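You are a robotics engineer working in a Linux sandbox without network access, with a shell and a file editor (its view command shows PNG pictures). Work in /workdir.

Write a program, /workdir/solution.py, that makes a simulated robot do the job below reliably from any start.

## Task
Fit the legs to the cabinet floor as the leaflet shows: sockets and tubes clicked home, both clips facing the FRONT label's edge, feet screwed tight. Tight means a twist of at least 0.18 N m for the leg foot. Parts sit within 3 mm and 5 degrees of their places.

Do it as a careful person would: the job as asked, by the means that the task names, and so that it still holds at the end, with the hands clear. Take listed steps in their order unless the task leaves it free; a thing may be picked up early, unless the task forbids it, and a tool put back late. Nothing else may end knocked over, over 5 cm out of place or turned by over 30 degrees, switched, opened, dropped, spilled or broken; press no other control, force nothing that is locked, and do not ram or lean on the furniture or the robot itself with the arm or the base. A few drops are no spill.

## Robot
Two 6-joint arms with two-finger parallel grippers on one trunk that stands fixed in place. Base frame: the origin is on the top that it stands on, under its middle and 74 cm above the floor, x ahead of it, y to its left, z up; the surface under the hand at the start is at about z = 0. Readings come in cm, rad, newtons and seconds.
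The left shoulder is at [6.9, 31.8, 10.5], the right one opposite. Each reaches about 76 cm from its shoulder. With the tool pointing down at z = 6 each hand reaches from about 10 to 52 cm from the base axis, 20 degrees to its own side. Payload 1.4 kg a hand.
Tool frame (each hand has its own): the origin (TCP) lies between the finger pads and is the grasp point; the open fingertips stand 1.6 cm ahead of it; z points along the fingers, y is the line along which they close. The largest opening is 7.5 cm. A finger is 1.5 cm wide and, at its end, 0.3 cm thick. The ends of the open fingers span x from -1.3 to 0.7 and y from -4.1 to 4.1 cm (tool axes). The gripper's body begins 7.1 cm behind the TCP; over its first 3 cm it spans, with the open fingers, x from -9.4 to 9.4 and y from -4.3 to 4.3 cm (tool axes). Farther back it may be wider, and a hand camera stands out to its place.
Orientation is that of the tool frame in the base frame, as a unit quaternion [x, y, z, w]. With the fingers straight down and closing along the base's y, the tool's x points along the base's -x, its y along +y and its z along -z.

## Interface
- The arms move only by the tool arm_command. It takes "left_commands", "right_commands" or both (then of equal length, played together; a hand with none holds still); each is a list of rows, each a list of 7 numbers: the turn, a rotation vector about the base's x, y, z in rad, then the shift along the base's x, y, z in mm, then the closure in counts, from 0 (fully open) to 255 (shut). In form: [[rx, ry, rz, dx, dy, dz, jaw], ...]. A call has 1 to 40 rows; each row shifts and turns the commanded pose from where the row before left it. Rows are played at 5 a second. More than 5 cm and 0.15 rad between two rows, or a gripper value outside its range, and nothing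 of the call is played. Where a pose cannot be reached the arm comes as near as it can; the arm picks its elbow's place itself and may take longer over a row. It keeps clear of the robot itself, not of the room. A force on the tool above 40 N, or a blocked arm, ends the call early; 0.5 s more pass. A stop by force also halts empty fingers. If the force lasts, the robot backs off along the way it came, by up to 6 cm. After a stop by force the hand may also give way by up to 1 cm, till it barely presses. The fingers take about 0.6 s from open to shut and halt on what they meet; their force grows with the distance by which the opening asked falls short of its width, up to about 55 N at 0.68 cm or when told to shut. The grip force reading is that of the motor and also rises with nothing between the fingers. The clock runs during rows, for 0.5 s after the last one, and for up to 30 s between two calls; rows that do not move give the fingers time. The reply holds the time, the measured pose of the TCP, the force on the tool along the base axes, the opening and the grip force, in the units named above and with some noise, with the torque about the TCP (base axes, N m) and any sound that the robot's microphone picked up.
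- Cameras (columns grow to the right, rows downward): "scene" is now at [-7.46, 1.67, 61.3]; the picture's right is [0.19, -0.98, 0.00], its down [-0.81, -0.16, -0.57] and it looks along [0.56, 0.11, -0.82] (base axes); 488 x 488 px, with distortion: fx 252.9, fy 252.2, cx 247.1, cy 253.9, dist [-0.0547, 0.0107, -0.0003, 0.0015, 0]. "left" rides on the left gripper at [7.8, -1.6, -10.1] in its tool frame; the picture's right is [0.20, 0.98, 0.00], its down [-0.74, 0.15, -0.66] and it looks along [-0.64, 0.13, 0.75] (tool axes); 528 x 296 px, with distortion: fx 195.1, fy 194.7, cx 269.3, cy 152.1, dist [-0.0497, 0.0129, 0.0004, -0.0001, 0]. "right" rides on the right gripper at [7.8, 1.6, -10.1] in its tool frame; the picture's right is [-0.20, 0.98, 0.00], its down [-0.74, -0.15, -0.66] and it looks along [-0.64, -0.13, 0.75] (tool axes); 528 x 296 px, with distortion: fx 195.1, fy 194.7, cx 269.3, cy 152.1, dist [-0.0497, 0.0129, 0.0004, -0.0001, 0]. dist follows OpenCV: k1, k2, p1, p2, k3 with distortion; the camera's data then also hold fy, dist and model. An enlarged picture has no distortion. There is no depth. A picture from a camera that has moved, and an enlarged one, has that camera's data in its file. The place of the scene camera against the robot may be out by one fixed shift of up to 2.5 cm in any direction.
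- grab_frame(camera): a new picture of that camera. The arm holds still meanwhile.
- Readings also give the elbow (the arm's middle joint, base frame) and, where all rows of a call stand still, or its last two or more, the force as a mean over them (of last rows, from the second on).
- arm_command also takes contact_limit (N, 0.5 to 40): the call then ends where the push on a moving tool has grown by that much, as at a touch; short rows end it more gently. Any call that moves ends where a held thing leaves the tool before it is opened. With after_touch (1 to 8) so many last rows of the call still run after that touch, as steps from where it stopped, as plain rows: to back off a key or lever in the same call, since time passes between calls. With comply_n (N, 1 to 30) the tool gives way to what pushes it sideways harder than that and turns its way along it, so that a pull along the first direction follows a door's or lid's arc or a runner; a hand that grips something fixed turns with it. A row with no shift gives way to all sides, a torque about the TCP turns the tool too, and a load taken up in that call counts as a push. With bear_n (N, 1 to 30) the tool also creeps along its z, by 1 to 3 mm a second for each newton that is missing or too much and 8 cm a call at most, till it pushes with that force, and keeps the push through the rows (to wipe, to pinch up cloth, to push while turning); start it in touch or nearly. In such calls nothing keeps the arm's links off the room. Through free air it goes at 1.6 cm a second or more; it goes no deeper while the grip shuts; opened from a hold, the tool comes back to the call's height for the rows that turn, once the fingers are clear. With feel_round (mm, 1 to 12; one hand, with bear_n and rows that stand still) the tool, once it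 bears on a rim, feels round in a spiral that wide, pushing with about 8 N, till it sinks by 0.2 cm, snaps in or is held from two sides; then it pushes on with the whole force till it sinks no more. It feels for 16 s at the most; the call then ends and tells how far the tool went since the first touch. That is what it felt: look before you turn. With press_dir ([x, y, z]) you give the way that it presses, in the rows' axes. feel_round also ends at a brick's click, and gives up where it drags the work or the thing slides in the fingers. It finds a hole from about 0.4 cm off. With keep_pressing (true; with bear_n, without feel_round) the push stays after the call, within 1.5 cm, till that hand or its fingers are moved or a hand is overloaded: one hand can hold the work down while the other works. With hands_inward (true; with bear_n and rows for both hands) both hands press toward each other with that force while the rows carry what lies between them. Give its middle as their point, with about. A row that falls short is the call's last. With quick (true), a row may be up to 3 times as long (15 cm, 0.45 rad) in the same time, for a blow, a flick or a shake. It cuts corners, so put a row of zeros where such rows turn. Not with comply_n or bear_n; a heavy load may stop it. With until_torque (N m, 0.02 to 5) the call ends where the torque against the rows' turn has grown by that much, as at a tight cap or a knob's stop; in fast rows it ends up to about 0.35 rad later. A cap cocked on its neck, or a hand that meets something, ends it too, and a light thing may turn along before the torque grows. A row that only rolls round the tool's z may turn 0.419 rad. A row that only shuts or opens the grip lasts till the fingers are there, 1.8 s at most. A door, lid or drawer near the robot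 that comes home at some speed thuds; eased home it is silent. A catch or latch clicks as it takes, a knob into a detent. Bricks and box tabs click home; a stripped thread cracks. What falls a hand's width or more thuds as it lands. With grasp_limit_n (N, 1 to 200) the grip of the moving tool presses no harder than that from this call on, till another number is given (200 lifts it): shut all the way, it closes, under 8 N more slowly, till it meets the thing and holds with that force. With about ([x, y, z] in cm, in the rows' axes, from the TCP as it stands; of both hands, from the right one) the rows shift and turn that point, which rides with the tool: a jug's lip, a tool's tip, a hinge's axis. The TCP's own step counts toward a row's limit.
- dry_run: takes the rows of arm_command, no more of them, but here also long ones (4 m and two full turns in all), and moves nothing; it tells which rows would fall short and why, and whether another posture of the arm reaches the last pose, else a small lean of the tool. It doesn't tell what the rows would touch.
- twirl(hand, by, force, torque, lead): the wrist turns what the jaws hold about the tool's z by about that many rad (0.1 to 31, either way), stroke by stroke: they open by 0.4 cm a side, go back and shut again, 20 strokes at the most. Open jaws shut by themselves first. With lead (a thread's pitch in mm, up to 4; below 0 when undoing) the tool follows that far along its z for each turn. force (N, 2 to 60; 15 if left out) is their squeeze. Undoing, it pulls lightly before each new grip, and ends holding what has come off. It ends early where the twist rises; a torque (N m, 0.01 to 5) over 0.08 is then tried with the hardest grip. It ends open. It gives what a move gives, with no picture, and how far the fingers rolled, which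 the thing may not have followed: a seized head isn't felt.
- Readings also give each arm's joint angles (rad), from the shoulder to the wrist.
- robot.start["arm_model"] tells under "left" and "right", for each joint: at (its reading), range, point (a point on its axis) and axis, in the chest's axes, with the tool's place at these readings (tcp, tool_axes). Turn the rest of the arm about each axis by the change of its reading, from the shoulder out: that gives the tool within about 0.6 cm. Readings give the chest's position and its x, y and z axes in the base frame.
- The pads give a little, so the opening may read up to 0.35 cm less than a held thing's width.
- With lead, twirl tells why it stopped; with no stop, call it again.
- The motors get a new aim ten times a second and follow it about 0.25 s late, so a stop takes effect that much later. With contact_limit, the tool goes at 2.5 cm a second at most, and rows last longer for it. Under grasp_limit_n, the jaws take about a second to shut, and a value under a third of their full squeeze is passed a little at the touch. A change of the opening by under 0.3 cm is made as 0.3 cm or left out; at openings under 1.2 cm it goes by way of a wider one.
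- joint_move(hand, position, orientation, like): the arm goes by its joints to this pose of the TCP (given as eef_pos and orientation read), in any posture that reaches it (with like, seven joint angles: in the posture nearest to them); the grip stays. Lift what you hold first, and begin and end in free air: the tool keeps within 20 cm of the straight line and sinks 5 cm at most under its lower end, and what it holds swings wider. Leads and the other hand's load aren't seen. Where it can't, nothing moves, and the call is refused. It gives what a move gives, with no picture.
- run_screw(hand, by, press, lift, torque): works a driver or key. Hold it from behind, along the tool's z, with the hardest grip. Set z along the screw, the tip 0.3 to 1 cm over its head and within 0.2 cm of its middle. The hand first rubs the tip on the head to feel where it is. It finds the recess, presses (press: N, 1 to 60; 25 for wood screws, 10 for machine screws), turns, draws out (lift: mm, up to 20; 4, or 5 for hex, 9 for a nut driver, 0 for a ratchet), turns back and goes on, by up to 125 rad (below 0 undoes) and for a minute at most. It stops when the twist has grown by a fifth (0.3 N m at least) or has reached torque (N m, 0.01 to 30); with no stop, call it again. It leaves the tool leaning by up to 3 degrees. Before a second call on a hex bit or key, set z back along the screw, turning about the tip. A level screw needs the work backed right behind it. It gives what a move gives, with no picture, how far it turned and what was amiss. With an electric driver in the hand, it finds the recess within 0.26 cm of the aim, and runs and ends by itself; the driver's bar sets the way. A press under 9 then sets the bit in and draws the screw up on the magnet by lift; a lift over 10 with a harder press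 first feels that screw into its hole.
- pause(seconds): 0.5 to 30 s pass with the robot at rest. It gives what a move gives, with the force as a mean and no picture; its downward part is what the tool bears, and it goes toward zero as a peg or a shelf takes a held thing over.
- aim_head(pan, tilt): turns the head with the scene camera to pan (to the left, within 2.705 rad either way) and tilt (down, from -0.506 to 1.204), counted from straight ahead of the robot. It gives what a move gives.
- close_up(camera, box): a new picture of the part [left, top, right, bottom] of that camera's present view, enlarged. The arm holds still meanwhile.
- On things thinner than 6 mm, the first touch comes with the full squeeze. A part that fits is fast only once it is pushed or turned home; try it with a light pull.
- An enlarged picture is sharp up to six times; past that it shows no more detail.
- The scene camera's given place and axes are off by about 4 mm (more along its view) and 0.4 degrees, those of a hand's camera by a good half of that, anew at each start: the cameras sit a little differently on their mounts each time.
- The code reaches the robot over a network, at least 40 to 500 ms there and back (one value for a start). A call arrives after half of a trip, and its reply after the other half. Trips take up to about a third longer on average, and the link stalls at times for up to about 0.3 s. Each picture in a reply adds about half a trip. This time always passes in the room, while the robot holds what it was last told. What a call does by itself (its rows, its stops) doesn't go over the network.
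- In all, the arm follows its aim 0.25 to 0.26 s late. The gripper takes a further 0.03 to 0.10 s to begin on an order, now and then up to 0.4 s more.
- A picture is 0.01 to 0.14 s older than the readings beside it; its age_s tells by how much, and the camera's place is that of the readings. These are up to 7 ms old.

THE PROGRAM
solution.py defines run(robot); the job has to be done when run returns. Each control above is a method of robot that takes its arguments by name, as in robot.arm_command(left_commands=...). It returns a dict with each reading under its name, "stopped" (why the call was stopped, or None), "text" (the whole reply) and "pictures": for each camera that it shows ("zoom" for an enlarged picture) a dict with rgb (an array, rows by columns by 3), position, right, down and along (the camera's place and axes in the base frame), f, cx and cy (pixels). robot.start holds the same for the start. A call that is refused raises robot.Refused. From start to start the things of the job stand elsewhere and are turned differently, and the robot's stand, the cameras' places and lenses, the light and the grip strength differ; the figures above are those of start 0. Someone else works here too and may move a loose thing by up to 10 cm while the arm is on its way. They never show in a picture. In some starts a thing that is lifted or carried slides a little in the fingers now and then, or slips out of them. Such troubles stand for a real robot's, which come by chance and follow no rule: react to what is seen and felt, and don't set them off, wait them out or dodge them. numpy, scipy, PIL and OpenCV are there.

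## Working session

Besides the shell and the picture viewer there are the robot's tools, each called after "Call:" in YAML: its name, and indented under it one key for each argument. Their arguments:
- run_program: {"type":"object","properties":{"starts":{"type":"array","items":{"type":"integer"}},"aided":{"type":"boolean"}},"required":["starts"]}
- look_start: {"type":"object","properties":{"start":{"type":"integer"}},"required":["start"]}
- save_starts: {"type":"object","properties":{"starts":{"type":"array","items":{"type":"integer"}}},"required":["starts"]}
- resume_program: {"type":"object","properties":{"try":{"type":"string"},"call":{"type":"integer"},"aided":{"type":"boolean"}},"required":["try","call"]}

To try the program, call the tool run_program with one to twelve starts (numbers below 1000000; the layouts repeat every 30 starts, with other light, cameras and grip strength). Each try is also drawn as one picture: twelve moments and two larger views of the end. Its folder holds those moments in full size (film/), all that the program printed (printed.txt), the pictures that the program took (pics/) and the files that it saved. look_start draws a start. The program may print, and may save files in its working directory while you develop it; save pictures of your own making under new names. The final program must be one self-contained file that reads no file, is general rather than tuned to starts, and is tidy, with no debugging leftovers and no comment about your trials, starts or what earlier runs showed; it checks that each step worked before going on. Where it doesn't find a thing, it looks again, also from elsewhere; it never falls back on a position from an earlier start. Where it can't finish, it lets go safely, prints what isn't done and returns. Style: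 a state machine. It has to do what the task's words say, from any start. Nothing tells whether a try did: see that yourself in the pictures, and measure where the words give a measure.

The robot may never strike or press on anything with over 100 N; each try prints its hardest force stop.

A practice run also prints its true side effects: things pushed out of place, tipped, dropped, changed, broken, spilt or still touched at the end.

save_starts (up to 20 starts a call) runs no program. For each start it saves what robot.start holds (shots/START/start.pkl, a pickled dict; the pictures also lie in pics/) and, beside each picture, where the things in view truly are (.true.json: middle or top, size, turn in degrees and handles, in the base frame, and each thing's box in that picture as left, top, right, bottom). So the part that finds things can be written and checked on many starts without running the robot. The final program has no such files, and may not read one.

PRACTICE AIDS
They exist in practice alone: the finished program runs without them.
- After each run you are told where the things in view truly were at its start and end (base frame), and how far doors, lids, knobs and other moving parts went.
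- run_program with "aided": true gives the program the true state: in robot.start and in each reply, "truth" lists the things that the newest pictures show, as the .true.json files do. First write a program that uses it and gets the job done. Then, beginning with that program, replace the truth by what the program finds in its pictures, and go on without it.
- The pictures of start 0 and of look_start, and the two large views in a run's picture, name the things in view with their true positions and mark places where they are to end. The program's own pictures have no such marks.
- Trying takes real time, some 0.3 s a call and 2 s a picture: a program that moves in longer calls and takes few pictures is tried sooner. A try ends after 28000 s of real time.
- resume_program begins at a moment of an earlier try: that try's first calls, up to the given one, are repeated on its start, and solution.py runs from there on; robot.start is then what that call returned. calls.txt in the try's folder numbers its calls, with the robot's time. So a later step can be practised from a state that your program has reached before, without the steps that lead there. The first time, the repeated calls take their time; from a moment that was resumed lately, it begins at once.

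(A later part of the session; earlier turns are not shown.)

```bash
cd /workdir && cat src/a_head.py src/e_parts.py src/j_eyes.py src/z_run.py
```

```text
"""Fits four legs (socket, tube, clip, foot) to a cabinet floor. Lengths are in cm, angles in rad."""
import math
from functools import cache, cached_property
from typing import NamedTuple

import cv2
import numpy as np
from scipy import ndimage
from scipy.optimize import least_squares, linear_sum_assignment
from scipy.spatial import ConvexHull
from scipy.spatial.transform import Rotation

AHEAD, LEFT, UP = np.eye(3)
HANDS = ("left", "right")


def unit(v):
    v = np.asarray(v, float)
    return v / np.maximum(np.linalg.norm(v, axis=-1, keepdims=True), 1e-12)


def turn(rotvec):
    return Rotation.from_rotvec(rotvec).as_matrix()


def turn_about(axis, angle):
    return turn(np.multiply.outer(angle, axis))


def rotvec(matrix):
    return Rotation.from_matrix(matrix).as_rotvec()


def wrap(angle):
    return (angle + np.pi) % (2 * np.pi) - np.pi


def turn_between(a, b):
    """The shortest rotation that takes direction a to direction b."""
    a, b = unit(a), unit(b)
    axis = np.cross(a, b)
    sine = np.linalg.norm(axis)
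    if sine < 1e-9:
        return np.eye(3) if a @ b > 0 else turn(np.pi * unit(np.cross(a, [0.6, 0.8, 0.1])))
    return turn(axis / sine * math.atan2(sine, a @ b))


def tilt_of(directions):
    """The angle between unit vectors and straight up."""
    return np.arccos(np.clip(directions[..., 2], -1, 1))


class Pose:
    """A rigid placement, or a row of them: rotation R and position p."""

    def __init__(self, R=None, p=None):
        self.R = np.eye(3) if R is None else np.array(R, float)
        self.p = np.zeros(3) if p is None else np.array(p, float)
        if self.R.ndim > self.p.ndim + 1:
            self.p = np.tile(self.p, (len(self.R), 1))
        elif self.R.ndim < self.p.ndim + 1:
            self.R = np.tile(self.R, (len(self.p), 1, 1))

    def __getitem__(self, index):
        return Pose(self.R[index], self.p[index])

    def __matmul__(self, other):
        return Pose(self.R @ other.R, (self.R @ other.p[..., None])[..., 0] + self.p)

    def __call__(self, points):
        return np.asarray(points, float) @ self.R.swapaxes(-1, -2) + (self.p if self.p.ndim == 1 else self.p[:, None])

    def inv(self):
        back = self.R.swapaxes(-1, -2)
        return Pose(back, -(back @ self.p[..., None])[..., 0])

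    def shifted(self, shift):
        return Pose(self.R, self.p + shift)

    def turned(self, R, about):
        return Pose(R, about) @ self.shifted(-about)

    def toward(self, other, share):
        return Pose(turn(share * rotvec(other.R @ self.R.T)) @ self.R, self.p + share * (other.p - self.p))

    @property
    def axis(self):
        return self.R[..., 2]

    @property
    def yaw(self):
        return math.atan2(self.R[1, 0] - self.R[0, 1], self.R[0, 0] + self.R[1, 1])


def upright(p, yaw=0.0):
    return Pose(turn_about(UP, yaw), p)


def turning_point(before, after):
    """The x and y of the upright axis about which a pose has turned into another."""
    R = turn_about(UP, (after @ before.inv()).yaw)[:2, :2]
    return np.linalg.solve(np.eye(2) - R, after.p[:2] - R @ before.p[:2])


def small_motion(state):
    return Pose(turn(state[3:]), state[:3])


def grid(*axes):
    return np.stack(np.meshgrid(*axes, indexing="ij"), -1).reshape(-1, len(axes))


class Trouble(Exception):
    """A step did not go as planned."""


# ---------------------------------------------------------------- the things of the job

BOARD_TOP = 2.0
HOLES = np.array([[8.0, 14.5, 0], [-7.5, 14.5, 0], [8.0, -14.5, 0], [-7.5, -14.5, 0]])
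FRONT_LABEL = ((-12.3, -5.5), (-9.3, 5.5))
BOARD_BOX = ((-13, -20, -1.8), (13, 20, 0))
BOARD = Shape(blocks=[box_corners(*BOARD_BOX)], circles=[(hole, 1.77) for hole in HOLES],
              lines=[((-13, -20, 0), (-13, 20, 0)), *flat_lines((0, -5), (4, 5), 0.03), *flat_lines(*FRONT_LABEL, 0.03)],
              creases=[(a, b) for a, b in box_lines(*BOARD_BOX) if b[0] > 0])
BOARD_PRINT = Shape(blocks=[box_corners((-14.3, -21.3, -2), (14.3, 21.3, -1.7)), box_corners((-0.3, -5.3, 0), (4.3, 5.3, 0.05)),
                            box_corners((-12.6, -5.8, 0), (-9, 5.8, 0.05))])

HOLDER_TOP, HOLDER_HOLE_FLOOR = 2.2, 1.0
HOLDER_HOLES = grid([-4.5, 4.5], [-4.5, 4.5], [0.0])
HOLDER = Shape(blocks=[box_corners((-7, -7, -HOLDER_TOP), (7, 7, 0))], lines=flat_lines((-7, -7), (7, 7), 0),
               circles=[(hole, 1.36) for hole in HOLDER_HOLES])

SHEET = Pose(turn(LEFT * (0.5 - np.pi / 2)), UP * 0.2)
LEAFLET = Shape(blocks=[np.vstack([SHEET(grid([0, 30.1], [-21, 21], [0])), grid([0, 19.3], [-21, 21], [0])])],
                lines=SHEET(np.array(flat_lines((0, -21), (30.1, 21), 0.02) + flat_lines((2.05, -19.4), (10.95, -5.7), 0.02))))

PLATE, NECK = ((3.3, -2.6, 0), (3.7, 2.6, 1.8)), ((2.0, -0.8, 0.3), (3.4, 0.8, 1.5))
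PLATE_LINES, NECK_LINES = bevelled_lines(*PLATE, 0.09), bevelled_lines(*NECK, 0.09)


class Grip(NamedTuple):
    """Where a part can be taken: at a height on its axis, or aside of it across a flat face; ahead: nearer the fingertips."""
    height: float
    width: float
    cost: float = 0.0
    aside: float = 0.0
    ahead: float = 0.0


class Kind:
    """A kind of part. Its frame stands on its axis at its lower end.
    tone: its brightness against the table's.
    rests: the turns, in degrees, that bring it into its other resting postures.
    home: its height over the board when fitted. depth: how far it goes in. loose: how much of that is left to push or screw."""

    def __init__(self, name, shape, legs, tone, grips, rests, home, depth, loose):
        self.name, self.shape, self.legs, self.tone, self.grips = name, shape, legs, tone, grips
        self.home, self.depth, self.loose, self.round = home, depth, loose, not shape.blocks
        self.postures = [self.resting(turn(np.radians(rest))) for rest in [(0, 0, 0), *rests]]

    def resting(self, R):
        middle = R @ (UP * self.shape.middle[2])
        return Pose(R, [-middle[0], -middle[1], -(self.shape.corners @ R[2]).min()])

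    def has_yaw(self, pose):
        return not self.round or abs(pose.axis[2]) < 0.99


SOCKET = Kind("socket", Shape([(0, 0), (1.5, 0), (1.7, 0.2), (1.7, 0.9), (2.9, 0.9), (2.9, 1.18), (2.8, 1.29), (2.3, 1.29),
                               (2.15, 1.5), (2.15, 3.7), (1.93, 3.7), (1.75, 3.52), (1.75, 1.2), (0, 1.2)]),
              legs=(0, 1, 2, 3), tone=(0.15, 0.62), grips=(Grip(3.6, 4.3), Grip(1.05, 5.8, 1.5)), rests=((0, 106.7, 0), (0, 180, 0)),
              home=-0.9, depth=0.9, loose=0.25)
TUBE = Kind("tube", Shape([(0, 0), (1.5, 0), (1.7, 0.2), (1.7, 4.0), (2.1, 4.0), (2.1, 4.4), (1.7, 4.4), (1.7, 8.65),
                           (1.55, 8.8), (1.36, 8.8), (1.22, 8.65), (1.22, 3.0), (0, 3.0)]),
            legs=(0, 1, 2, 3), tone=(0.45, 1.25), rests=((0, 84, 0), (0, 180, 0)),
            grips=(Grip(7.0, 3.4), Grip(6.6, 3.4, 0.5, ahead=0.7), Grip(2.0, 3.4, 0.8), Grip(2.0, 3.4, 1.2, ahead=0.7)),
            home=0.35, depth=2.45, loose=0.25)
CLIP = Kind("clip", Shape([(1.9, 0), (2.19, 0), (2.19, 1.8), (1.9, 1.8), (1.75, 1.65), (1.75, 0.15)],
                          [PLATE_LINES.reshape(-1, 3), NECK_LINES.reshape(-1, 3)],
                          [*PLATE_LINES, *(line for line in NECK_LINES if line[0, 0] != line[1, 0])]),
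            legs=(1, 3), tone=(0.7, 2.6), rests=((0, 90, 0), (89.9, 5.3, -5.3)),
            grips=(Grip(2.2, 4.38), Grip(0.9, 4.38, 1.5), Grip(2.2, 5.89, 0.1, aside=0.755), Grip(0.9, 5.89, 1.5, aside=0.755)),
            home=4.75, depth=4.4, loose=0.0)
FOOT = Kind("foot", Shape([(0, 0), (0.88, 0), (1.19, 0.31), (1.19, 2.6), (1.65, 2.6), (1.65, 3.1), (2.6, 3.1), (2.6, 4.5),
                           (2.5, 4.6), (2.0, 4.6), (2.0, 4.45), (0, 4.45)]),
            legs=(0, 1, 2, 3), tone=(0.25, 0.85), rests=((0, 63.2, 0), (0, 180, 0)),
            grips=(Grip(3.9, 5.2), Grip(4.5, 5.2, 1.0), Grip(2.7, 5.2, 1.5), Grip(0.8, 2.38, 1.0)),
            home=6.55, depth=2.6, loose=0.9)
KINDS = (SOCKET, TUBE, CLIP, FOOT)


class Part(Body):
    """A part that is not fitted yet, and how well it matched the picture that showed it."""

    def __init__(self, kind, pose, score=0.0):
        super().__init__(kind.shape, pose)
        self.kind, self.score = kind, score


class Seat:
    """The place of one part on one leg. Its state is "empty", "loose" or "fast"."""

    def __init__(self, kind, leg):
        self.kind, self.leg, self.state, self.yaw = kind, leg, "empty", 0.0
        self.home = upright(HOLES[leg] + UP * kind.home, np.pi)

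    @property
    def pose(self):
        """Where its part is or is to be put, in the board's frame."""
        return self.home @ upright(UP * self.kind.loose * (self.state != "fast"), self.yaw * (self.state == "loose"))

    def __str__(self):
        x, y = HOLES[self.leg, :2]
        return f"the {'front' if x < 0 else 'back'} {'left' if y > 0 else 'right'} {self.kind.name}"


class World:
    """What is known to be on the table."""

    def __init__(self):
        self.board = self.leaflet = self.holder = None
        self.parts, self.dismissed = [], []
        self.seats = [Seat(kind, leg) for kind in KINDS for leg in kind.legs]

    def assembly(self, without=None):
        """The board with all that sits in its seats."""
        filled = [seat for seat in self.seats if seat.state != "empty" and seat is not without]
        return [Body(BOARD, self.board)] + [Body(seat.kind.shape, self.board @ seat.pose) for seat in filled]

    def furniture(self):
        return [Body(shape, pose) for shape, pose in ((LEAFLET, self.leaflet), (HOLDER, self.holder)) if pose]

    def bodies(self, without=None):
        return self.assembly(without) + self.furniture() + [part for part in self.parts if part is not without]

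    def missing(self, parts):
        """The kinds of which more are needed than there are among these parts."""
        needed = [seat.kind for seat in self.seats if seat.state == "empty"]
        return [kind for kind in KINDS if needed.count(kind) > sum(part.kind is kind for part in parts)]

    def dismiss(self, part):
        """Drops a sighting that has led nowhere, so that the part is sought elsewhere first."""
        self.parts.remove(part)
        self.dismissed.append(part)

    def level(self, point):
        """The height of what a part would rest on at that place."""
        if (np.abs(self.board.inv()(point)[:2]) < (13, 20)).all():
            return BOARD_TOP
        if self.holder and (np.abs(self.holder.inv()(point)[:2]) < 7).all():
            in_hole = np.linalg.norm((self.holder(HOLDER_HOLES) - point)[:, :2], axis=1).min() < 1.6
            return HOLDER_HOLE_FLOOR if in_hole else HOLDER_TOP
        return 0.0


# ---------------------------------------------------------------- the robot's own shape

FINGER = np.array([[0.75, 0, 1.65], [0.75, 0.35, 1.65], [-0.3, 0, 1.5], [-0.3, 0.35, 1.5], [-5.5, 0, -4], [-5.5, 2.6, -5.5],
                   [0.75, 2.7, -4.6], [0.75, 2.7, -7.2], [0.75, 0, -7.2], [-5.5, 0, -7.2]])
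ARM_PLATE = Shape(blocks=[box_corners((-4.2, -10.5, -10.5), (4.2, 10.5, -10))])
POLE = [rod(np.zeros(3), UP * 3, 6.0), rod(UP * 2, np.array([-21.0, 0, 52]), 3.0)]
HEAD = rod(np.array([-13.0, 0, 50]), np.array([-13.0, 0, 72]), 13.0)
TRUNK_AXIS = rod(np.zeros(3), UP * 38, 1.0)


def gripper_shape(width, margin=0.0):
    grown = FINGER + margin * np.sign(FINGER - [0, 0.2, 0])
    fingers = [(grown + [0, width / 2, 0]) * [1, side, 1] for side in (-1, 1)]
    return Shape(blocks=fingers + [box_corners((-9.4, -4.3, -11), (0.8 + margin, 4.3, -6.2 + margin))])


PARKED_HAND = Shape(blocks=[box_corners((-10, -7, -14), (11, 7, 2))])


def arm_base(kin, margin=0.0):
    return [Body(ARM_PLATE, upright(kin.base)), rod(kin.base * [1, 1, 0], kin.base + UP * 3, 4.8 + margin)]


def arm_links(kin, q, margin=0.0):
    (_, shoulder, elbow, knuckle, wrist, _), _, tool = kin.chain(q)
    ends = [(shoulder, elbow), (elbow - unit(knuckle - elbow) * 4, knuckle), (knuckle, wrist),
            (wrist - tool.axis * 3, wrist + tool.axis * 10)]
    return [rod(a, b, radius + margin) for (a, b), radius in zip(ends, (4.3, 5.5, 4.5, 5.0))]

# ---------------------------------------------------------------- looking

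LOCAL_SLACK = [0.6, 0.6, 0.6, 0.02, 0.02, 0.02]


class Eyes:
    """The three cameras. What a hand's camera finds is given in that arm's own reckoning of where it is."""

    def __init__(self, link, arms, world):
        self.link, self.arms, self.world = link, arms, world
        self.head_shift, self.head_error = np.zeros(3), Pose()
        self.wide = {camera: link.picture(camera) for camera in ("scene", *HANDS)}
        for side, arm in arms.items():
            told = Pose(Rotation.from_quat(arm.read("orientation")).as_matrix(), arm.read("eef_pos"))
            arm.mount = told.inv() @ self.wide[side].told

    def placed(self, camera, view):
        arm = self.arms.get(camera)
        view.pose = arm.pose @ arm.mount @ arm.mount_error if arm else view.told.shifted(self.head_shift) @ self.head_error
        return view

    def look(self, camera):
        self.wide[camera] = self.placed(camera, self.link.picture(camera))
        return self.wide[camera]

    def zoom(self, camera, point, radius):
        wide = self.placed(camera, self.wide[camera])
        half = min(radius * wide.scale_at(point), wide.size.min() / 2 - 1)
        middle = np.clip(wide.project(point), half, wide.size - half)
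        return self.placed(camera, self.link.picture(camera, [*(middle - half), *(middle + half)]))

    def face(self, point):
        """Turns the head toward a point and takes a picture."""
        x, y, z = point - self.wide["scene"].told.p * [1, 0, 1]
        self.link.call("aim_head", pan=math.atan2(y, x), tilt=min(1.2, math.atan2(-z, math.hypot(x, y))))
        return self.look("scene")

    def fingers(self, arm, margin=0.3):
        return Body(gripper_shape(arm.width, margin), arm.pose)

    def robot_bodies(self):
        return POLE + [body for arm in self.arms.values()
                       for body in (*arm_base(arm.kin), *arm_links(arm.kin, arm.angles), self.fingers(arm))]

    def screens(self, arm, point, without=None):
        """The fingers, and what stands near enough to the point to hide it from the hand's camera."""
        near = [body for body in self.world.bodies(without) if np.linalg.norm(body.middle - point) < 22 and body.shape.radius < 8]
        return [self.fingers(arm), *near]

    def part(self, arm, part, without=None):
        """Where a part that is expected under the hand is, and how well it matches."""
        view = self.zoom(arm.side, part.middle, part.shape.radius + 2.5)
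        has_yaw = part.kind.has_yaw(part.pose)
        fit = Fit([view], [part], Pose(None, part.middle), flat_slack(1.5, 0.4 * has_yaw, 0.5, 0.015),
                  self.screens(arm, part.middle, without or part))
        yaws = np.arange(-0.63, 0.64, 0.09) if has_yaw else [0]
        fit.search(2 * view.scale_at(part.middle), [[0, 0, 0, 0, 0, yaw] for yaw in yaws], count=6 if has_yaw else 3)
        return fit.motion @ part.pose, fit.match * (fit.count > 50)

    def parts(self, arm, kinds, around, without=None):
        """The parts in the hand's whole picture that are not known yet. Each likely patch is looked at closely."""
        world, view, found = self.world, self.look(arm.side), []
        screens = world.assembly() + world.furniture() + self.robot_bodies()
        known = [part for part in world.parts if part is not without]
        for patch in PartFinder(view, world, screens, known, around).find(kinds, 10, least=0.25):
            if np.linalg.norm(patch.middle - view.pose.p) < 50:
                close, area = self.zoom(arm.side, patch.middle, 8), patch.middle[:2] + [[-4], [4]]
                found += PartFinder(close, world, screens, known + found, patch.middle, area).find(kinds, 3)
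        return found

    def held(self, arm, kind, hold):
        """The held part's pose in the tool's frame."""
        part = Body(kind.shape, arm.pose @ hold)
        view, fingers = self.zoom(arm.side, part.middle, kind.shape.radius + 1.2), [self.fingers(arm, 0.15)]
        scale, skew = view.scale_at(part.middle), 0.02 if kind.round else 0.06
        fit = Fit([view], [part], arm.pose, [0.5, 0.3, 0.5, skew, 0.08, skew], fingers).search(0.7 * scale)
        if fit.match < 0.62:
            slid = Fit([view], [part], arm.pose, [1.5, 0.3, 1.5, skew, 0.3, 3 * skew], fingers)
            slid.search(2.2 * scale, [[0, 0, 0, 0, lean, 0] for lean in np.arange(-0.6, 0.61, 0.12)], count=6, reaches=(12, 8, 5, 3, 2))
            fit = slid if slid.match > fit.match + 0.04 else fit
        if fit.match < 0.4:
            raise Trouble(f"the {kind.name} in the {arm.side} hand cannot be made out")
        return arm.pose.inv() @ fit.motion @ part.pose

    def site(self, arm, point, screens=(), without=None):
        """The motion that takes the board and its legs to where the hand sees them, or None."""
        views = [self.look(arm.side), self.zoom(arm.side, point, 6.5)]
        screens, bodies = [self.fingers(arm, 0.4), *screens, *self.world.parts], self.world.assembly(without)
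        if without:
            screens.append(Body(without.kind.shape, self.world.board @ without.pose))
        for far in (False, True):
            fit = Fit(views, bodies, Pose(None, point), flat_slack(4, 0.15, 0.6, 0.02) if far else LOCAL_SLACK, screens)
            if far:
                fit.search(70, [[0, 0, 0, 0, 0, yaw] for yaw in np.arange(-0.2, 0.21, 0.04)], count=5, reaches=(12, 8, 5, 3, 2))
            else:
                fit.scan(1.35)
            board, *legs = [body.moved(fit.motion) for body in bodies]
            outline = Fit(views, [board], board.pose, np.zeros(6), screens + legs).refine((3,))
            if fit.count > 60 and fit.match > 0.48 and (outline.match > 0.62 or outline.count < 25):
                return fit.motion
        return None

    def seated(self, view, seat, site, screens):
        """How high over its home a seat's part is seen, how far it is turned, and how well it matches."""
        kind, home, best = seat.kind, site @ self.world.board @ seat.home, (0.0, 0.0, 0.0)
        screens = [body.moved(site) for body in self.world.assembly(seat)] + list(screens)
        for height, yaw in grid(np.unique([0, kind.loose / 2, kind.loose]), [0] if kind.round else [0, -0.2, 0.2, -0.45, 0.45]):
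            fit = Fit([view], [Body(kind.shape, home)], home, [0.06, 0.06, 1.0, 0.01, 0.01, 0.5 * (not kind.round)], screens)
            fit.state = np.array([0, 0, height, 0, 0, yaw])
            fit.refine((10, 6, 4, 3, 2))
            best = max(best, (fit.match * (fit.count > 25), fit.state[2], fit.state[5]))
        return best[1], best[2], best[0]


def run(robot):
    job = Job(robot)
    job.run(job.survey)
```

```bash
cd /workdir && cat src/h_find.py; cat tools/mk.sh; ls tools
```

```text
# ---------------------------------------------------------------- finding things in pictures

WORK_AREA = np.array([[-6.0, -95.0], [74.0, 95.0]])
MAP_SCALE = 3.0
PART_SCALE = 8.0


def resized(view, factor):
    rgb = cv2.resize(view.rgb, None, fx=factor, fy=factor, interpolation=cv2.INTER_AREA if factor < 1 else cv2.INTER_CUBIC)
    (f, fy), (cx, cy) = view.focal * factor, (view.centre + 0.5) * factor - 0.5
    right, down, along = view.pose.R.T
    return View(dict(rgb=rgb, right=right, down=down, along=along, position=view.pose.p, f=f, fy=fy, cx=cx, cy=cy, dist=view.dist))


def map_of(views, level):
    """The work area at one level as if seen from far above, pieced together from the views."""
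    (near, right), (far, left) = WORK_AREA
    xs, ys = np.arange(far, near, -1 / MAP_SCALE), np.arange(left, right, -1 / MAP_SCALE)
    points = grid(xs, ys, [level]).reshape(len(xs), -1, 3)
    best = np.argmax([unit(points - view.pose.p) @ view.pose.axis for view in views], 0)
    rgb = np.choose(best[..., None], [view.sample(view.rgb, view.project(points)) for view in views])
    return View(dict(rgb=rgb, right=-LEFT, down=-AHEAD, along=-UP, position=UP * (level + 1e4), f=1e4 * MAP_SCALE,
                     cx=left * MAP_SCALE, cy=far * MAP_SCALE))


def flat_slack(shift, yaw, height=0.0, tilt=0.0):
    return [shift, shift, height, tilt, tilt, yaw]


def guess_board(chart):
    """The board's rough pose, from its yellow face and the blue FRONT label on it."""
    warmth, greenness, _ = np.moveaxis(chart.colours - chart.wood, 2, 0)
    patches, count = ndimage.label(ndimage.binary_opening(warmth + 1.5 * greenness > 0.35, iterations=2))
    label, guesses = grid(*np.linspace(*FRONT_LABEL, 8).T, [0]), []
    for patch in 1 + np.nonzero(np.bincount(patches.ravel())[1:] > 450 * MAP_SCALE ** 2)[0]:
        outline = chart.on_level(np.argwhere(patches == patch)[:, ::-1], BOARD_TOP)
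        middle, sides, angle = cv2.minAreaRect(outline[:, :2].astype(np.float32))
        if np.abs(np.sort(sides) - (26, 40)).max() < 5:
            yaw = math.radians(angle + 90 * (sides[0] > sides[1]))
            guesses += [upright([*middle, BOARD_TOP], yaw + flip) for flip in (0, np.pi)]
    blueness = [np.mean(chart.sample(warmth, chart.project(guess(label))) < -0.75) for guess in guesses]
    return guesses[np.argmax(blueness)] if guesses and max(blueness) > 0.15 else None


def best_placed(view, shape, poses, reach, slack, screens=(), count=4):
    """Tries the shape near each of the poses and returns the pose that matches best, with its match."""
    starts = []
    for pose in poses:
        fit = Fit([view], [Body(shape, pose)], pose, slack, screens)
        starts += [(score, fit.motion_of(state) @ pose) for score, state in fit.starts(view, reach, 2)]
    fits = [Fit([view], [Body(shape, pose)], pose, slack, screens).refine() for _, pose in sorted(starts, key=lambda s: -s[0])[:count]]
    best = max(fits, key=lambda fit: fit.match, default=None)
    return (best.motion @ best.frame, best.match) if best else (None, 0.0)


def find_holder(views):
    middle = [*WORK_AREA.mean(0), HOLDER_TOP]
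    poses = [upright(middle, yaw) for yaw in np.radians(np.arange(0, 90, 5))]
    pose, match = best_placed(map_of(views, HOLDER_TOP), HOLDER, poses, WORK_AREA[1, 1] * MAP_SCALE, flat_slack(200, 0.05), count=6)
    return pose if match > 0.35 else None


def find_leaflet(view, board):
    poses = [upright([x, board.p[1] + y, 0], yaw) for x, y, yaw in grid([42, 52, 62], [-15, -5, 5, 15], np.arange(-0.21, 0.22, 0.07))]
    pose, match = best_placed(view, LEAFLET, poses, 9 * view.scale_at(poses[0].p), flat_slack(30, 0.05))
    return pose if match > 0.5 else None


class PartFinder:
    """Explains the patches of a picture that are grey, not wooden, by parts in their resting postures."""

    def __init__(self, view, world, screens, known, around, area=WORK_AREA):
        factor = PART_SCALE / view.scale_at(around)
        self.view = resized(view, min(factor, 1.5))
        self.world, self.screens = world, list(screens)
        warmth, greenness, brightness = np.moveaxis(self.view.colours, 2, 0)
        self.tone = brightness / self.view.wood[2]
        self.grey = (warmth < self.view.wood[0] - 0.19) & (warmth > -0.3) & (np.abs(greenness) < 0.25)
        self.hidden = np.zeros_like(self.grey)
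        for screen in self.screens:
            if screen.shape not in (BOARD, HOLDER):
                self.hidden |= screen.silhouette(self.view, 4)
        printed = Body(BOARD_PRINT, world.board).silhouette(self.view) & ~self.on_board_face()
        self.open = self.grey & ~self.hidden & ~printed & ~self.wide_patches()
        ground = self.ground(3.0)[..., :2]
        self.searched = ((ground > area[0]) & (ground < area[1])).all(2)
        for part in known:
            self.claim(part)

    def ground(self, level):
        width, height = self.view.size
        return self.view.on_level(grid(np.arange(height), np.arange(width))[:, ::-1], level).reshape(height, width, 3)

    def on_board_face(self):
        x, y, _ = np.moveaxis(self.world.board.inv()(self.ground(BOARD_TOP)), 2, 0)
        return (np.abs(x) < 12.7) & (np.abs(y) < 19.7) & ((np.abs(y) > 5.8) | (x > 4.3) | (np.abs(x + 4.65) < 4.35))

    def wide_patches(self):
        """Pale areas that are too wide for a part."""
        disc = cv2.getStructuringElement(cv2.MORPH_ELLIPSE, (int(7 * PART_SCALE) | 1,) * 2)
        pale = (self.grey & (self.tone > 1.1)).astype(np.uint8)
        return ndimage.binary_dilation(cv2.morphologyEx(pale, cv2.MORPH_OPEN, disc), iterations=4) & (self.tone > 1.0)

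    def claim(self, part):
        covered = part.silhouette(self.view)
        self.screens.append(part)
        self.hidden |= covered
        self.open &= ~ndimage.binary_dilation(covered, iterations=4)

    def find(self, kinds, limit=25, least=0.48):
        found = []
        for _ in range(limit):
            density = cv2.GaussianBlur(self.open.astype(np.float32), (0, 0), 1.1 * PART_SCALE) * self.searched
            row, column = np.unravel_index(np.argmax(density), density.shape)
            if density[row, column] < 0.42:
                break
            part = self.explain(np.array([column, row]), kinds, least)
            if part:
                found.append(part)
                self.claim(part)
            self.open &= np.hypot(*(np.indices(density.shape) - np.array([row, column])[:, None, None])) > 1.5 * PART_SCALE
        return found

    def explain(self, seed, kinds, least):
        """The part that best accounts for the patch round this pixel, if any does."""
        near = tuple(slice(max(0, c - 8), c + 9) for c in seed[::-1])
        tones = self.tone[near][self.open[near]]
        kinds = [kind for kind in kinds if np.mean((tones > kind.tone[0]) & (tones < kind.tone[1])) > 0.15] if len(tones) else []
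        best = None
        for rank in range(3):
            for part in [part for kind in kinds for part in self.starts(kind, kind.postures[rank], seed)]:
                self.polish(part)
                part.score -= 0.03 * rank
                if part.score > (best.score if best else least):
                    best = part
            if best and best.score > 0.72:
                break
        return best

    def starts(self, kind, posture, seed):
        """Where near the seed the kind's edges match best in this posture, and where they do when it is turned round."""
        height = posture(kind.shape.middle)[2]
        level = self.world.level(self.view.on_level(seed, height + BOARD_TOP))
        spot = self.view.on_level(seed, height + level) - UP * height
        reach = int(0.8 * kind.shape.radius * self.view.scale_at(spot))
        starts = []
        for yaw in np.arange(0, 6.2, np.pi / 14) if kind.has_yaw(posture) else [0.0]:
            part = Part(kind, upright(spot, yaw) @ posture)
            points, directions = seen_edges(self.view, [part], gap=3.0)
            if len(points) >= 25:
                scores = shift_scores(self.view, *edge_pixels(self.view, points, directions), reach, 1.5)
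                scores += 0.3 * self.fill_scores(part, reach) - 0.3
                row, column = np.unravel_index(np.argmax(scores), scores.shape)
                pixel = seed + np.array([column, row]) - reach
                base = self.view.on_level(pixel, height + self.world.level(self.view.on_level(pixel, height + level))) - UP * height
                starts.append((scores[row, column], yaw, Part(kind, upright(base, yaw) @ posture)))
        starts = sorted((start for start in starts if start[0] > 0.07), key=lambda start: -start[0])
        turned = [start for start in starts if abs(wrap(start[1] - starts[0][1])) > 2.5]
        return [start[2] for start in starts[:2] + turned[:1]]

    def fill_scores(self, part, reach):
        """How much of the part's outline is filled with unexplained grey, for each shift of up to reach pixels each way."""
        covered = part.silhouette(self.view).astype(np.float32)
        left, top, width, height = cv2.boundingRect(covered.astype(np.uint8))
        filled = np.pad(self.open + 0.7 * self.hidden, reach, constant_values=0.7).astype(np.float32)
        filled = filled[top:top + height + 2 * reach, left:left + width + 2 * reach]
        return cv2.matchTemplate(filled, covered[top:top + height, left:left + width], cv2.TM_CCORR) / covered.sum()

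    def polish(self, part):
        """Fits the part closely and scores it by its edges and by how much of its outline has its colour."""
        slack = flat_slack(1.5, 0.2 if part.kind.has_yaw(part.pose) else 0, 0.25)
        fit = Fit([self.view], [part], Pose(None, part.middle), slack, self.screens).refine((7, 5, 3, 2))
        part.pose = fit.motion @ part.pose
        covered = part.silhouette(self.view, 1)
        inside = ndimage.binary_erosion(covered, iterations=2) & ~self.hidden
        whole = len(part.shape.edges(part.pose.inv()(self.view.pose.p), 0.3)[0])
        shown = len(seen_edges(self.view, [part], self.screens, 0.3 * self.view.scale_at(part.middle))[0])
        crowded = any(screen.gap(part.corners).min() < -1.3 for screen in self.screens)
        if crowded or shown < 0.45 * whole or inside.sum() < 20 or part.middle[0] > WORK_AREA[1, 0] - 6:
            return
        low, high = part.kind.tone
        right_tone = low < np.median(self.tone[inside]) < high
        part.score = right_tone * fit.match * self.grey[inside].mean() ** 2 * min(1.0, shown / whole + 0.15)


def find_parts(tiles, world, screens):
    """The parts on a survey's tiles, each a spot and a view. A tile first answers for the area nearest to its spot;
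    what is missing then is sought on the whole tiles."""
    spots, parts = np.array([spot[:2] for spot, _ in tiles]), []
    for overlap in (1, 20):
        for spot, view in tiles:
            halfway, offset = (spots + spot[:2]) / 2, spots - spot[:2]
            area = (np.where(offset < -1, halfway - overlap, WORK_AREA[0]).max(0),
                    np.where(offset > 1, halfway + overlap, WORK_AREA[1]).min(0))
            known = [part for part in parts if part.score > 0.62]
            kinds = KINDS if overlap == 1 else world.missing(known)
            if kinds:
                parts = merged(world, parts + PartFinder(view, world, screens, known, spot, area).find(kinds))
    return parts


def merged(world, parts):
    """The best of the sightings of each part, and no more parts than are still needed."""
    kept = []
    for part in sorted(parts, key=lambda part: -part.score):
        rivals = kept + [other for other in world.dismissed if other.kind is part.kind and other.score + 0.08 > part.score]
        if part.kind in world.missing(kept) and all(other.gap(part.middle[None])[0] > 0.8 for other in rivals):
            kept.append(part)
    return kept
#!/bin/bash
# mk.sh ['python lines'] : dev build;  mk.sh final : clean build
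cd /workdir
if [ "$1" = final ]; then cat src/[a-z]_*.py > solution.py; else (cat src/[a-y]_*.py tools/dev.py; echo "$1") > solution.py; fi
python3 -c "import ast;ast.parse(open('solution.py').read())"
_a.py
an1.py
an10.py
an11.py
an12.py
an13.py
an14.py
an15.py
an16.py
an17.py
an18.py
an2.py
an20.py
an21.py
an22.py
an23.py
an24.py
an25.py
an26.py
an27.py
an28.py
an3.py
an4.py
an5.py
an6.py
an7.py
an8.py
an9.py
dev.py
e1.py
e2.py
e3.py
e4.py
e5.py
e6.py
e7.py
e8.py
exp_base.py
exp_guard.py
kin0.py
lib.py
mc.py
mk.sh
reach.py
refine.py
show.py
sub.py
sum.py
surv.py
t12.py
t13.py
t14.py
t15.py
t16.py
t17.py
t18.py
t19.py
t20.py
t21.py
t22.py
t23.py
t24.py
t25.py
t26.py
t27.py
t28.py
t29.py
t30.py
t31.py
t32.py
t33.py
t34.py
t35.py
t36.py
t37.py
tfind.py
tile.py
tplan.py
truth.py
tsite.py
```

```bash
cd /workdir && cat src/d_shape.py
```

```text
# ---------------------------------------------------------------- shapes

def box_corners(low, high):
    return np.array([[x, y, z] for x in (low[0], high[0]) for y in (low[1], high[1]) for z in (low[2], high[2])], float)


def box_lines(low, high):
    c = box_corners(low, high)
    return [(c[i], c[i + k]) for k in (1, 2, 4) for i in range(8) if not i & k]


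def bevelled_lines(low, high, bevel):
    """The edges of a box whose edges are cut off: the outlines of its six faces."""
    lines = []
    for axis in np.eye(3):
        inset = bevel * (1 - axis)
        lines += [(a, b) for a, b in box_lines(low + inset, high - inset) if (a - b) @ axis == 0]
    return np.array(lines)


def flat_lines(low, high, z):
    c = [(low[0], low[1], z), (high[0], low[1], z), (high[0], high[1], z), (low[0], high[1], z)]
    return [(c[i - 1], c[i]) for i in range(4)]


class Shape:
    """A solid: a profile of (radius, height) points turned round z, counter-clockwise, plus convex blocks.
    Its drawn edges are the profile's rims and outlines, the given lines and circles,
    and the creases, which show only where the solid ends at them."""

    def __init__(self, profile=(), blocks=(), lines=(), circles=(), creases=()):
        self.profile = np.array(profile, float).reshape(-1, 2)
        self.blocks = [np.array(b, float) for b in blocks]
        self.planes = [np.unique(ConvexHull(b).equations.round(6), axis=0) for b in self.blocks]
        self.lines = np.array(lines, float).reshape(-1, 2, 3)
        self.circles, self.creases = list(circles), list(creases)
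        self.start, self.end = self.profile, np.roll(self.profile, -1, 0)
        self.normal = unit((self.end - self.start)[:, ::-1] * [1, -1])
        ring = np.linspace(0, 2 * np.pi, 16, endpoint=False)
        rims = [np.c_[r * np.cos(ring), r * np.sin(ring), z + 0 * ring] for r, z in self.profile]
        self.corners = np.vstack(rims + self.blocks + [self.lines.reshape(-1, 3)])
        self.middle = (self.corners.min(0) + self.corners.max(0)) / 2
        self.radius = np.linalg.norm(self.corners - self.middle, axis=1).max()

    def gap(self, points):
        """How far points lie outside the solid, its bores counted as filled."""
        gap, across = np.full(len(points), np.inf), np.hypot(points[:, 0], points[:, 1])
        for (r0, z0), (r1, z1) in zip(self.start, self.end):
            if z1 > z0:
                out, over = across - max(r0, r1), np.abs(points[:, 2] - (z0 + z1) / 2) - (z1 - z0) / 2
                gap = np.minimum(gap, np.hypot(np.maximum(out, 0), np.maximum(over, 0)) + np.minimum(np.maximum(out, over), 0))
        for planes in self.planes:
            gap = np.minimum(gap, (points @ planes[:, :3].T + planes[:, 3]).max(1))
        return gap

    def hit(self, eye, rays):
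        """How far each unit ray from the eye goes till it meets the solid (inf where it misses)."""
        reach = np.full(len(rays), np.inf)
        to_middle = self.middle - eye
        near = to_middle @ to_middle - np.maximum(rays @ to_middle, 0) ** 2 < self.radius ** 2
        rays, found = rays[near], reach[near]
        with np.errstate(divide="ignore", invalid="ignore"):
            flat_a, flat_b, flat_c = (rays[:, :2] ** 2).sum(1), rays[:, :2] @ eye[:2], eye[:2] @ eye[:2]
            for (r0, z0), (r1, z1) in zip(self.start, self.end):
                if z0 == z1:
                    t = (z0 - eye[2]) / rays[:, 2]
                    rr = flat_c + t * (2 * flat_b + t * flat_a)
                    found = np.where((t > 0) & (t < found) & ((rr - r0 * r0) * (rr - r1 * r1) <= 0), t, found)
                elif r0 + r1 > 0:
                    slope = (r1 - r0) / (z1 - z0)
                    at_eye, rate = r0 + slope * (eye[2] - z0), slope * rays[:, 2]
                    a, b = flat_a - rate ** 2, flat_b - at_eye * rate
                    root = np.sqrt(b * b - a * (flat_c - at_eye ** 2))
                    for t in ((-b - root) / a, (-b + root) / a):
                        z = eye[2] + t * rays[:, 2]
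                        found = np.where((t > 0) & (t < found) & ((z - z0) * (z - z1) <= 0), t, found)
            for planes in self.planes:
                rate = rays @ planes[:, :3].T
                t = -(planes[:, :3] @ eye + planes[:, 3]) / rate
                enter, leave = np.where(rate < 0, t, 0).max(1), np.where(rate >= 0, t, np.inf).min(1)
                found = np.where((enter < leave) & (enter < found), enter, found)
        reach[near] = found
        return reach

    def edges(self, eye, spacing):
        """Points on the edges that can be seen from the eye, and the edges' directions there."""
        points, directions, lifted = [], [], []

        def add_line(a, b, outward):
            count = max(1, round(np.linalg.norm(b - a) / spacing))
            points.append(a + (np.arange(count)[:, None] + 0.5) / count * (b - a))
            directions.append(np.tile(unit(b - a), (count, 1)))
            lifted.append(points[-1] + 0.02 * outward)

        def add_circle(centre, r, outward):
            angle = np.linspace(0, 2 * np.pi, max(12, round(2 * np.pi * r / spacing)), endpoint=False)
            radial = np.c_[np.cos(angle), np.sin(angle), 0 * angle]
            points.append(centre + r * radial)
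            directions.append(radial[:, [1, 0, 2]] * [-1, 1, 0])
            lifted.append(points[-1] + 0.02 * (outward[0] * radial + outward[1] * UP))

        for i, ((r0, z0), (r1, z1)) in enumerate(zip(self.start, self.end)):
            if r0 > 0:
                add_circle(UP * z0, r0, unit(self.normal[i] + self.normal[i - 1]))
            if r0 == r1 and z1 > z0 and np.hypot(*eye[:2]) > r0:
                for side in (-1, 1):
                    angle = math.atan2(eye[1], eye[0]) + side * math.acos(r0 / np.hypot(*eye[:2]))
                    radial = np.array([math.cos(angle), math.sin(angle), 0])
                    add_line(r0 * radial + UP * z0, r0 * radial + UP * z1, radial)
        for a, b in self.lines:
            add_line(a, b, np.zeros(3))
        for a, b in self.creases:
            sides = (self.corners - a) @ unit(np.cross(b - a, a - eye))
            if min(sides.max(), -sides.min()) < 0.05:
                add_line(a, b, np.zeros(3))
        for centre, r in self.circles:
            add_circle(np.array(centre), r, (0, 1))
        points, directions, lifted = np.vstack(points), np.vstack(directions), np.vstack(lifted) - eye
        seen = self.hit(eye, unit(lifted)) > np.linalg.norm(lifted, axis=1) - 0.03
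        return points[seen], directions[seen]


class Body:
    """A shape at a pose."""

    def __init__(self, shape, pose):
        self.shape, self.pose = shape, pose

    def moved(self, motion):
        return Body(self.shape, motion @ self.pose)

    def hit(self, eye, rays):
        return self.shape.hit(self.pose.inv()(eye), rays @ self.pose.R)

    @property
    def middle(self):
        return self.pose(self.shape.middle)

    @property
    def corners(self):
        return self.pose(self.shape.corners)

    def gap(self, points):
        return self.shape.gap(self.pose.inv()(points))

    def silhouette(self, view, step=2):
        """The pixels of the view that the body covers."""
        covered = np.zeros(view.size[::-1], bool)
        local = view.pose.inv()(self.corners)
        if (local[:, 2] < 1).all():
            return covered
        box = np.array([[0, 0], view.size]) if (local[:, 2] < 1).any() else view.pixels(local)
        (left, top), (right, bottom) = (np.clip(c, 0, view.size).astype(int) for c in (box.min(0) - 2, box.max(0) + 3))
        rows, columns = np.arange(top, bottom, step), np.arange(left, right, step)
        if len(rows) and len(columns):
            met = np.isfinite(self.hit(view.pose.p, view.rays(grid(rows, columns)[:, ::-1] + (step - 1) / 2)))
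            met = met.reshape(len(rows), -1).repeat(step, 0).repeat(step, 1)
            covered[top:bottom, left:right] = met[:bottom - top, :right - left]
        return covered


def rod(a, b, radius):
    length = np.linalg.norm(b - a)
    return Body(Shape([(0, 0), (radius, 0), (radius, length), (0, length)]), Pose(turn_between(UP, b - a), a))


def unhidden(eye, points, screens, slack=0.1):
    """Which points none of the screening bodies hides from the eye."""
    distance = np.linalg.norm(points - eye, axis=1)
    rays, seen = (points - eye) / distance[:, None], np.ones(len(points), bool)
    for screen in screens:
        seen &= screen.hit(eye, rays) > distance - slack
    return seen


def seen_edges(view, bodies, screens=(), gap=5.0):
    """The bodies' edge points that the view shows, about so many pixels apart, and their directions."""
    eye, points, directions = view.pose.p, [], []
    for body in bodies:
        uneven = 8 < body.shape.radius > 0.25 * np.linalg.norm(body.middle - eye)
        spacing = 0.2 if uneven else np.clip(gap / view.scale_at(body.middle), body.shape.radius / 60, 0.8)
        p, d = body.shape.edges(body.pose.inv()(eye), spacing)
        p, d = body.pose(p), d @ body.pose.R.T
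        local = view.pose.inv()(p)
        pixels = view.pixels(local)
        keep = (local[:, 2] > 2) & view.holds(pixels, 3) & (np.abs((unit(local) * (d @ view.pose.R)).sum(1)) < 0.97)
        if uneven:
            shares = np.minimum(np.linalg.norm(view.project(p + spacing * d) - pixels, axis=1) / gap, 1)
            keep &= np.diff(np.floor(np.cumsum(shares)), prepend=0) > 0
        keep[keep] = unhidden(eye, p[keep], [b for b in list(bodies) + list(screens) if b is not body])
        points.append(p[keep])
        directions.append(d[keep])
    return np.vstack(points), np.vstack(directions)


def edge_pixels(view, points, directions):
    pixels = view.project(points)
    along = unit(view.project(points + 0.01 * directions) - pixels)
    return pixels, along[:, ::-1] * [1, -1]


def doubled(normals):
    """The cosine and sine of twice the normals' direction."""
    return np.c_[normals[:, 0] ** 2 - normals[:, 1] ** 2, 2 * normals.prod(1)]


def shift_scores(view, pixels, normals, reach, blur=1.2):
    """How well edges at these pixels match the picture's for each shift of up to reach pixels each way."""
    reach = int(reach)
    low, high = np.floor(pixels.min(0)).astype(int), np.ceil(pixels.max(0)).astype(int) + 1
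    stencil = np.zeros((*(high - low)[::-1], 2), np.float32)
    at = np.round(pixels).astype(int) - low
    np.add.at(stencil, (at[:, 1], at[:, 0]), doubled(normals))
    field = np.pad(view.edge_field, ((reach + 1,) * 2, (reach + 1,) * 2, (0, 0)))
    field = field[low[1] + 1:high[1] + 2 * reach + 1, low[0] + 1:high[0] + 2 * reach + 1]
    return cv2.GaussianBlur(cv2.matchTemplate(field, stencil, cv2.TM_CCORR), (0, 0), blur) / len(pixels)


class Fit:
    """Moves a rigid group of bodies till its edges lie on the pictures' edges.
    The motion is counted about and along the axes of frame; slack gives its expected size (3 shifts, 3 turns)."""

    def __init__(self, views, bodies, frame, slack, screens=()):
        self.views, self.bodies, self.frame, self.screens = views, bodies, frame, list(screens)
        self.slack = np.maximum(np.array(slack, float), 1e-5)
        self.state, self.spread = np.zeros(6), np.diag(self.slack ** 2)
        self.match, self.count = 0.0, 0

    def motion_of(self, state):
        return self.frame @ Pose(turn(state[3:]), state[:3]) @ self.frame.inv()

    @property
    def motion(self):
        return self.motion_of(self.state)

    def edges(self, view):
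        motion = self.motion
        points, directions = seen_edges(view, [b.moved(motion) for b in self.bodies], self.screens)
        return motion.inv()(points), directions @ motion.R

    def linear(self, view, points, directions):
        """The edge points' pixels and normals, and how the pixels move with the state."""
        motion = self.motion
        pixels, normals = edge_pixels(view, motion(points), directions @ motion.R.T)
        rates = [(view.project(self.motion_of(self.state + 1e-4 * step)(points)) - pixels) / 1e-4 for step in np.eye(6)]
        return pixels, normals, np.stack(rates, -1)

    def solve(self, rates, offsets, weights):
        stiffness = (rates.T * weights) @ rates + np.diag(self.slack ** -2.0)
        self.spread = np.linalg.inv(stiffness)
        return self.spread @ ((rates.T * weights) @ offsets - self.state / self.slack ** 2)

    def starts(self, view, reach, count):
        """States in which the edges, shifted as a whole by up to reach pixels, match best, with their scores."""
        points, directions = self.edges(view)
        if len(points) < 12:
            return []
        pixels, normals, rates = self.linear(view, points, directions)
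        scores = shift_scores(view, pixels, normals, reach)
        rows, columns = np.nonzero(scores == ndimage.maximum_filter(scores, 7))
        rates, found = rates.reshape(-1, 6), []
        gain = np.linalg.solve(rates.T @ rates / len(points) + np.diag(self.slack ** -2.0), rates.T / len(points))
        for k in np.argsort(-scores[rows, columns])[:count]:
            shift = np.array([columns[k], rows[k]]) - int(reach)
            found.append((scores[rows[k], columns[k]], self.state + gain @ np.tile(shift, len(points))))
        return found

    def refine(self, reaches=(8, 5, 3, 2)):
        for reach in reaches:
            edges = [(view, *self.edges(view)) for view in self.views]
            edges = [e for e in edges if len(e[1])]
            self.match, self.count = 0.0, sum(len(e[1]) for e in edges)
            if self.count < 12:
                break
            for _ in range(2):
                rates, offsets, clear = [], [], []
                for view, points, directions in edges:
                    pixels, normals, rate = self.linear(view, points, directions)
                    offset, clarity = view.edges_near(pixels, normals, reach)
                    rates.append(np.einsum("nik,ni->nk", rate, normals))
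                    offsets.append(offset)
                    clear.append(clarity)
                rates, offsets, clear = np.vstack(rates), np.concatenate(offsets), np.concatenate(clear)
                step = np.zeros(6)
                for width in (0.6 * reach, 0.35 * reach, 0.3 * reach):
                    weights = clear / (1 + ((offsets - rates @ step) / width) ** 2) ** 2
                    step = self.solve(rates, offsets, weights / (0.5 + 0.5 * reach) ** 2)
                self.state = self.state + step
                self.match = float(np.mean(clear * np.exp(-0.5 * (offsets - rates @ step) ** 2)))
        return self

    def best_of(self, starts, reaches):
        """Refines each of the starts and keeps the one that ends best.
        An end that shows much less of the bodies than was expected counts as a worse match."""
        self.state = np.zeros(6)
        ends, expected = [], sum(len(self.edges(view)[0]) for view in self.views)
        for self.state in starts:
            self.refine(reaches)
            self.match *= min(1.0, 1.25 * self.count / max(expected, 1)) ** 0.5
            ends.append((self.state, self.spread, self.match, self.count))
        if ends:
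            self.state, self.spread, self.match, self.count = max(ends, key=lambda e: e[2] - 0.002 * ((e[0] / self.slack) ** 2).sum())
        return self

    def search(self, reach, guesses=(np.zeros(6),), count=3, reaches=(8, 5, 3, 2)):
        """Starts from the guessed states, each shifted by up to reach pixels in the first view."""
        starts = []
        for self.state in np.array(guesses, float):
            starts += self.starts(self.views[0], reach, count)
        return self.best_of([state for _, state in sorted(starts, key=lambda start: -start[0])[:count]], reaches)

    def scan(self, reach, step=0.15, count=3, reaches=(8, 5, 3, 2)):
        """Starts from the shifts, of up to reach cm along each axis, that match best in all views together."""
        ticks = np.arange(-reach, reach + step / 2, step)
        shifts = grid(ticks, ticks, ticks)
        scores = np.zeros(len(shifts))
        for view in self.views:
            points, directions = self.edges(view)
            if len(points):
                stride = 1 + len(points) // 400
                pixels, normals, rates = self.linear(view, points[::stride], directions[::stride])
                shifted = pixels + np.einsum("nik,sk->sni", rates[..., :3], shifts)
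                field = view.sample(cv2.GaussianBlur(view.edge_field, (0, 0), 1.5), shifted)
                scores += stride * np.einsum("sni,ni->s", field, doubled(normals))
        peaks = np.nonzero(scores == ndimage.maximum_filter(scores.reshape([len(ticks)] * 3), 5).ravel())[0]
        return self.best_of([np.r_[shifts[k], 0, 0, 0] for k in peaks[np.argsort(-scores[peaks])[:count]]], reaches)
```

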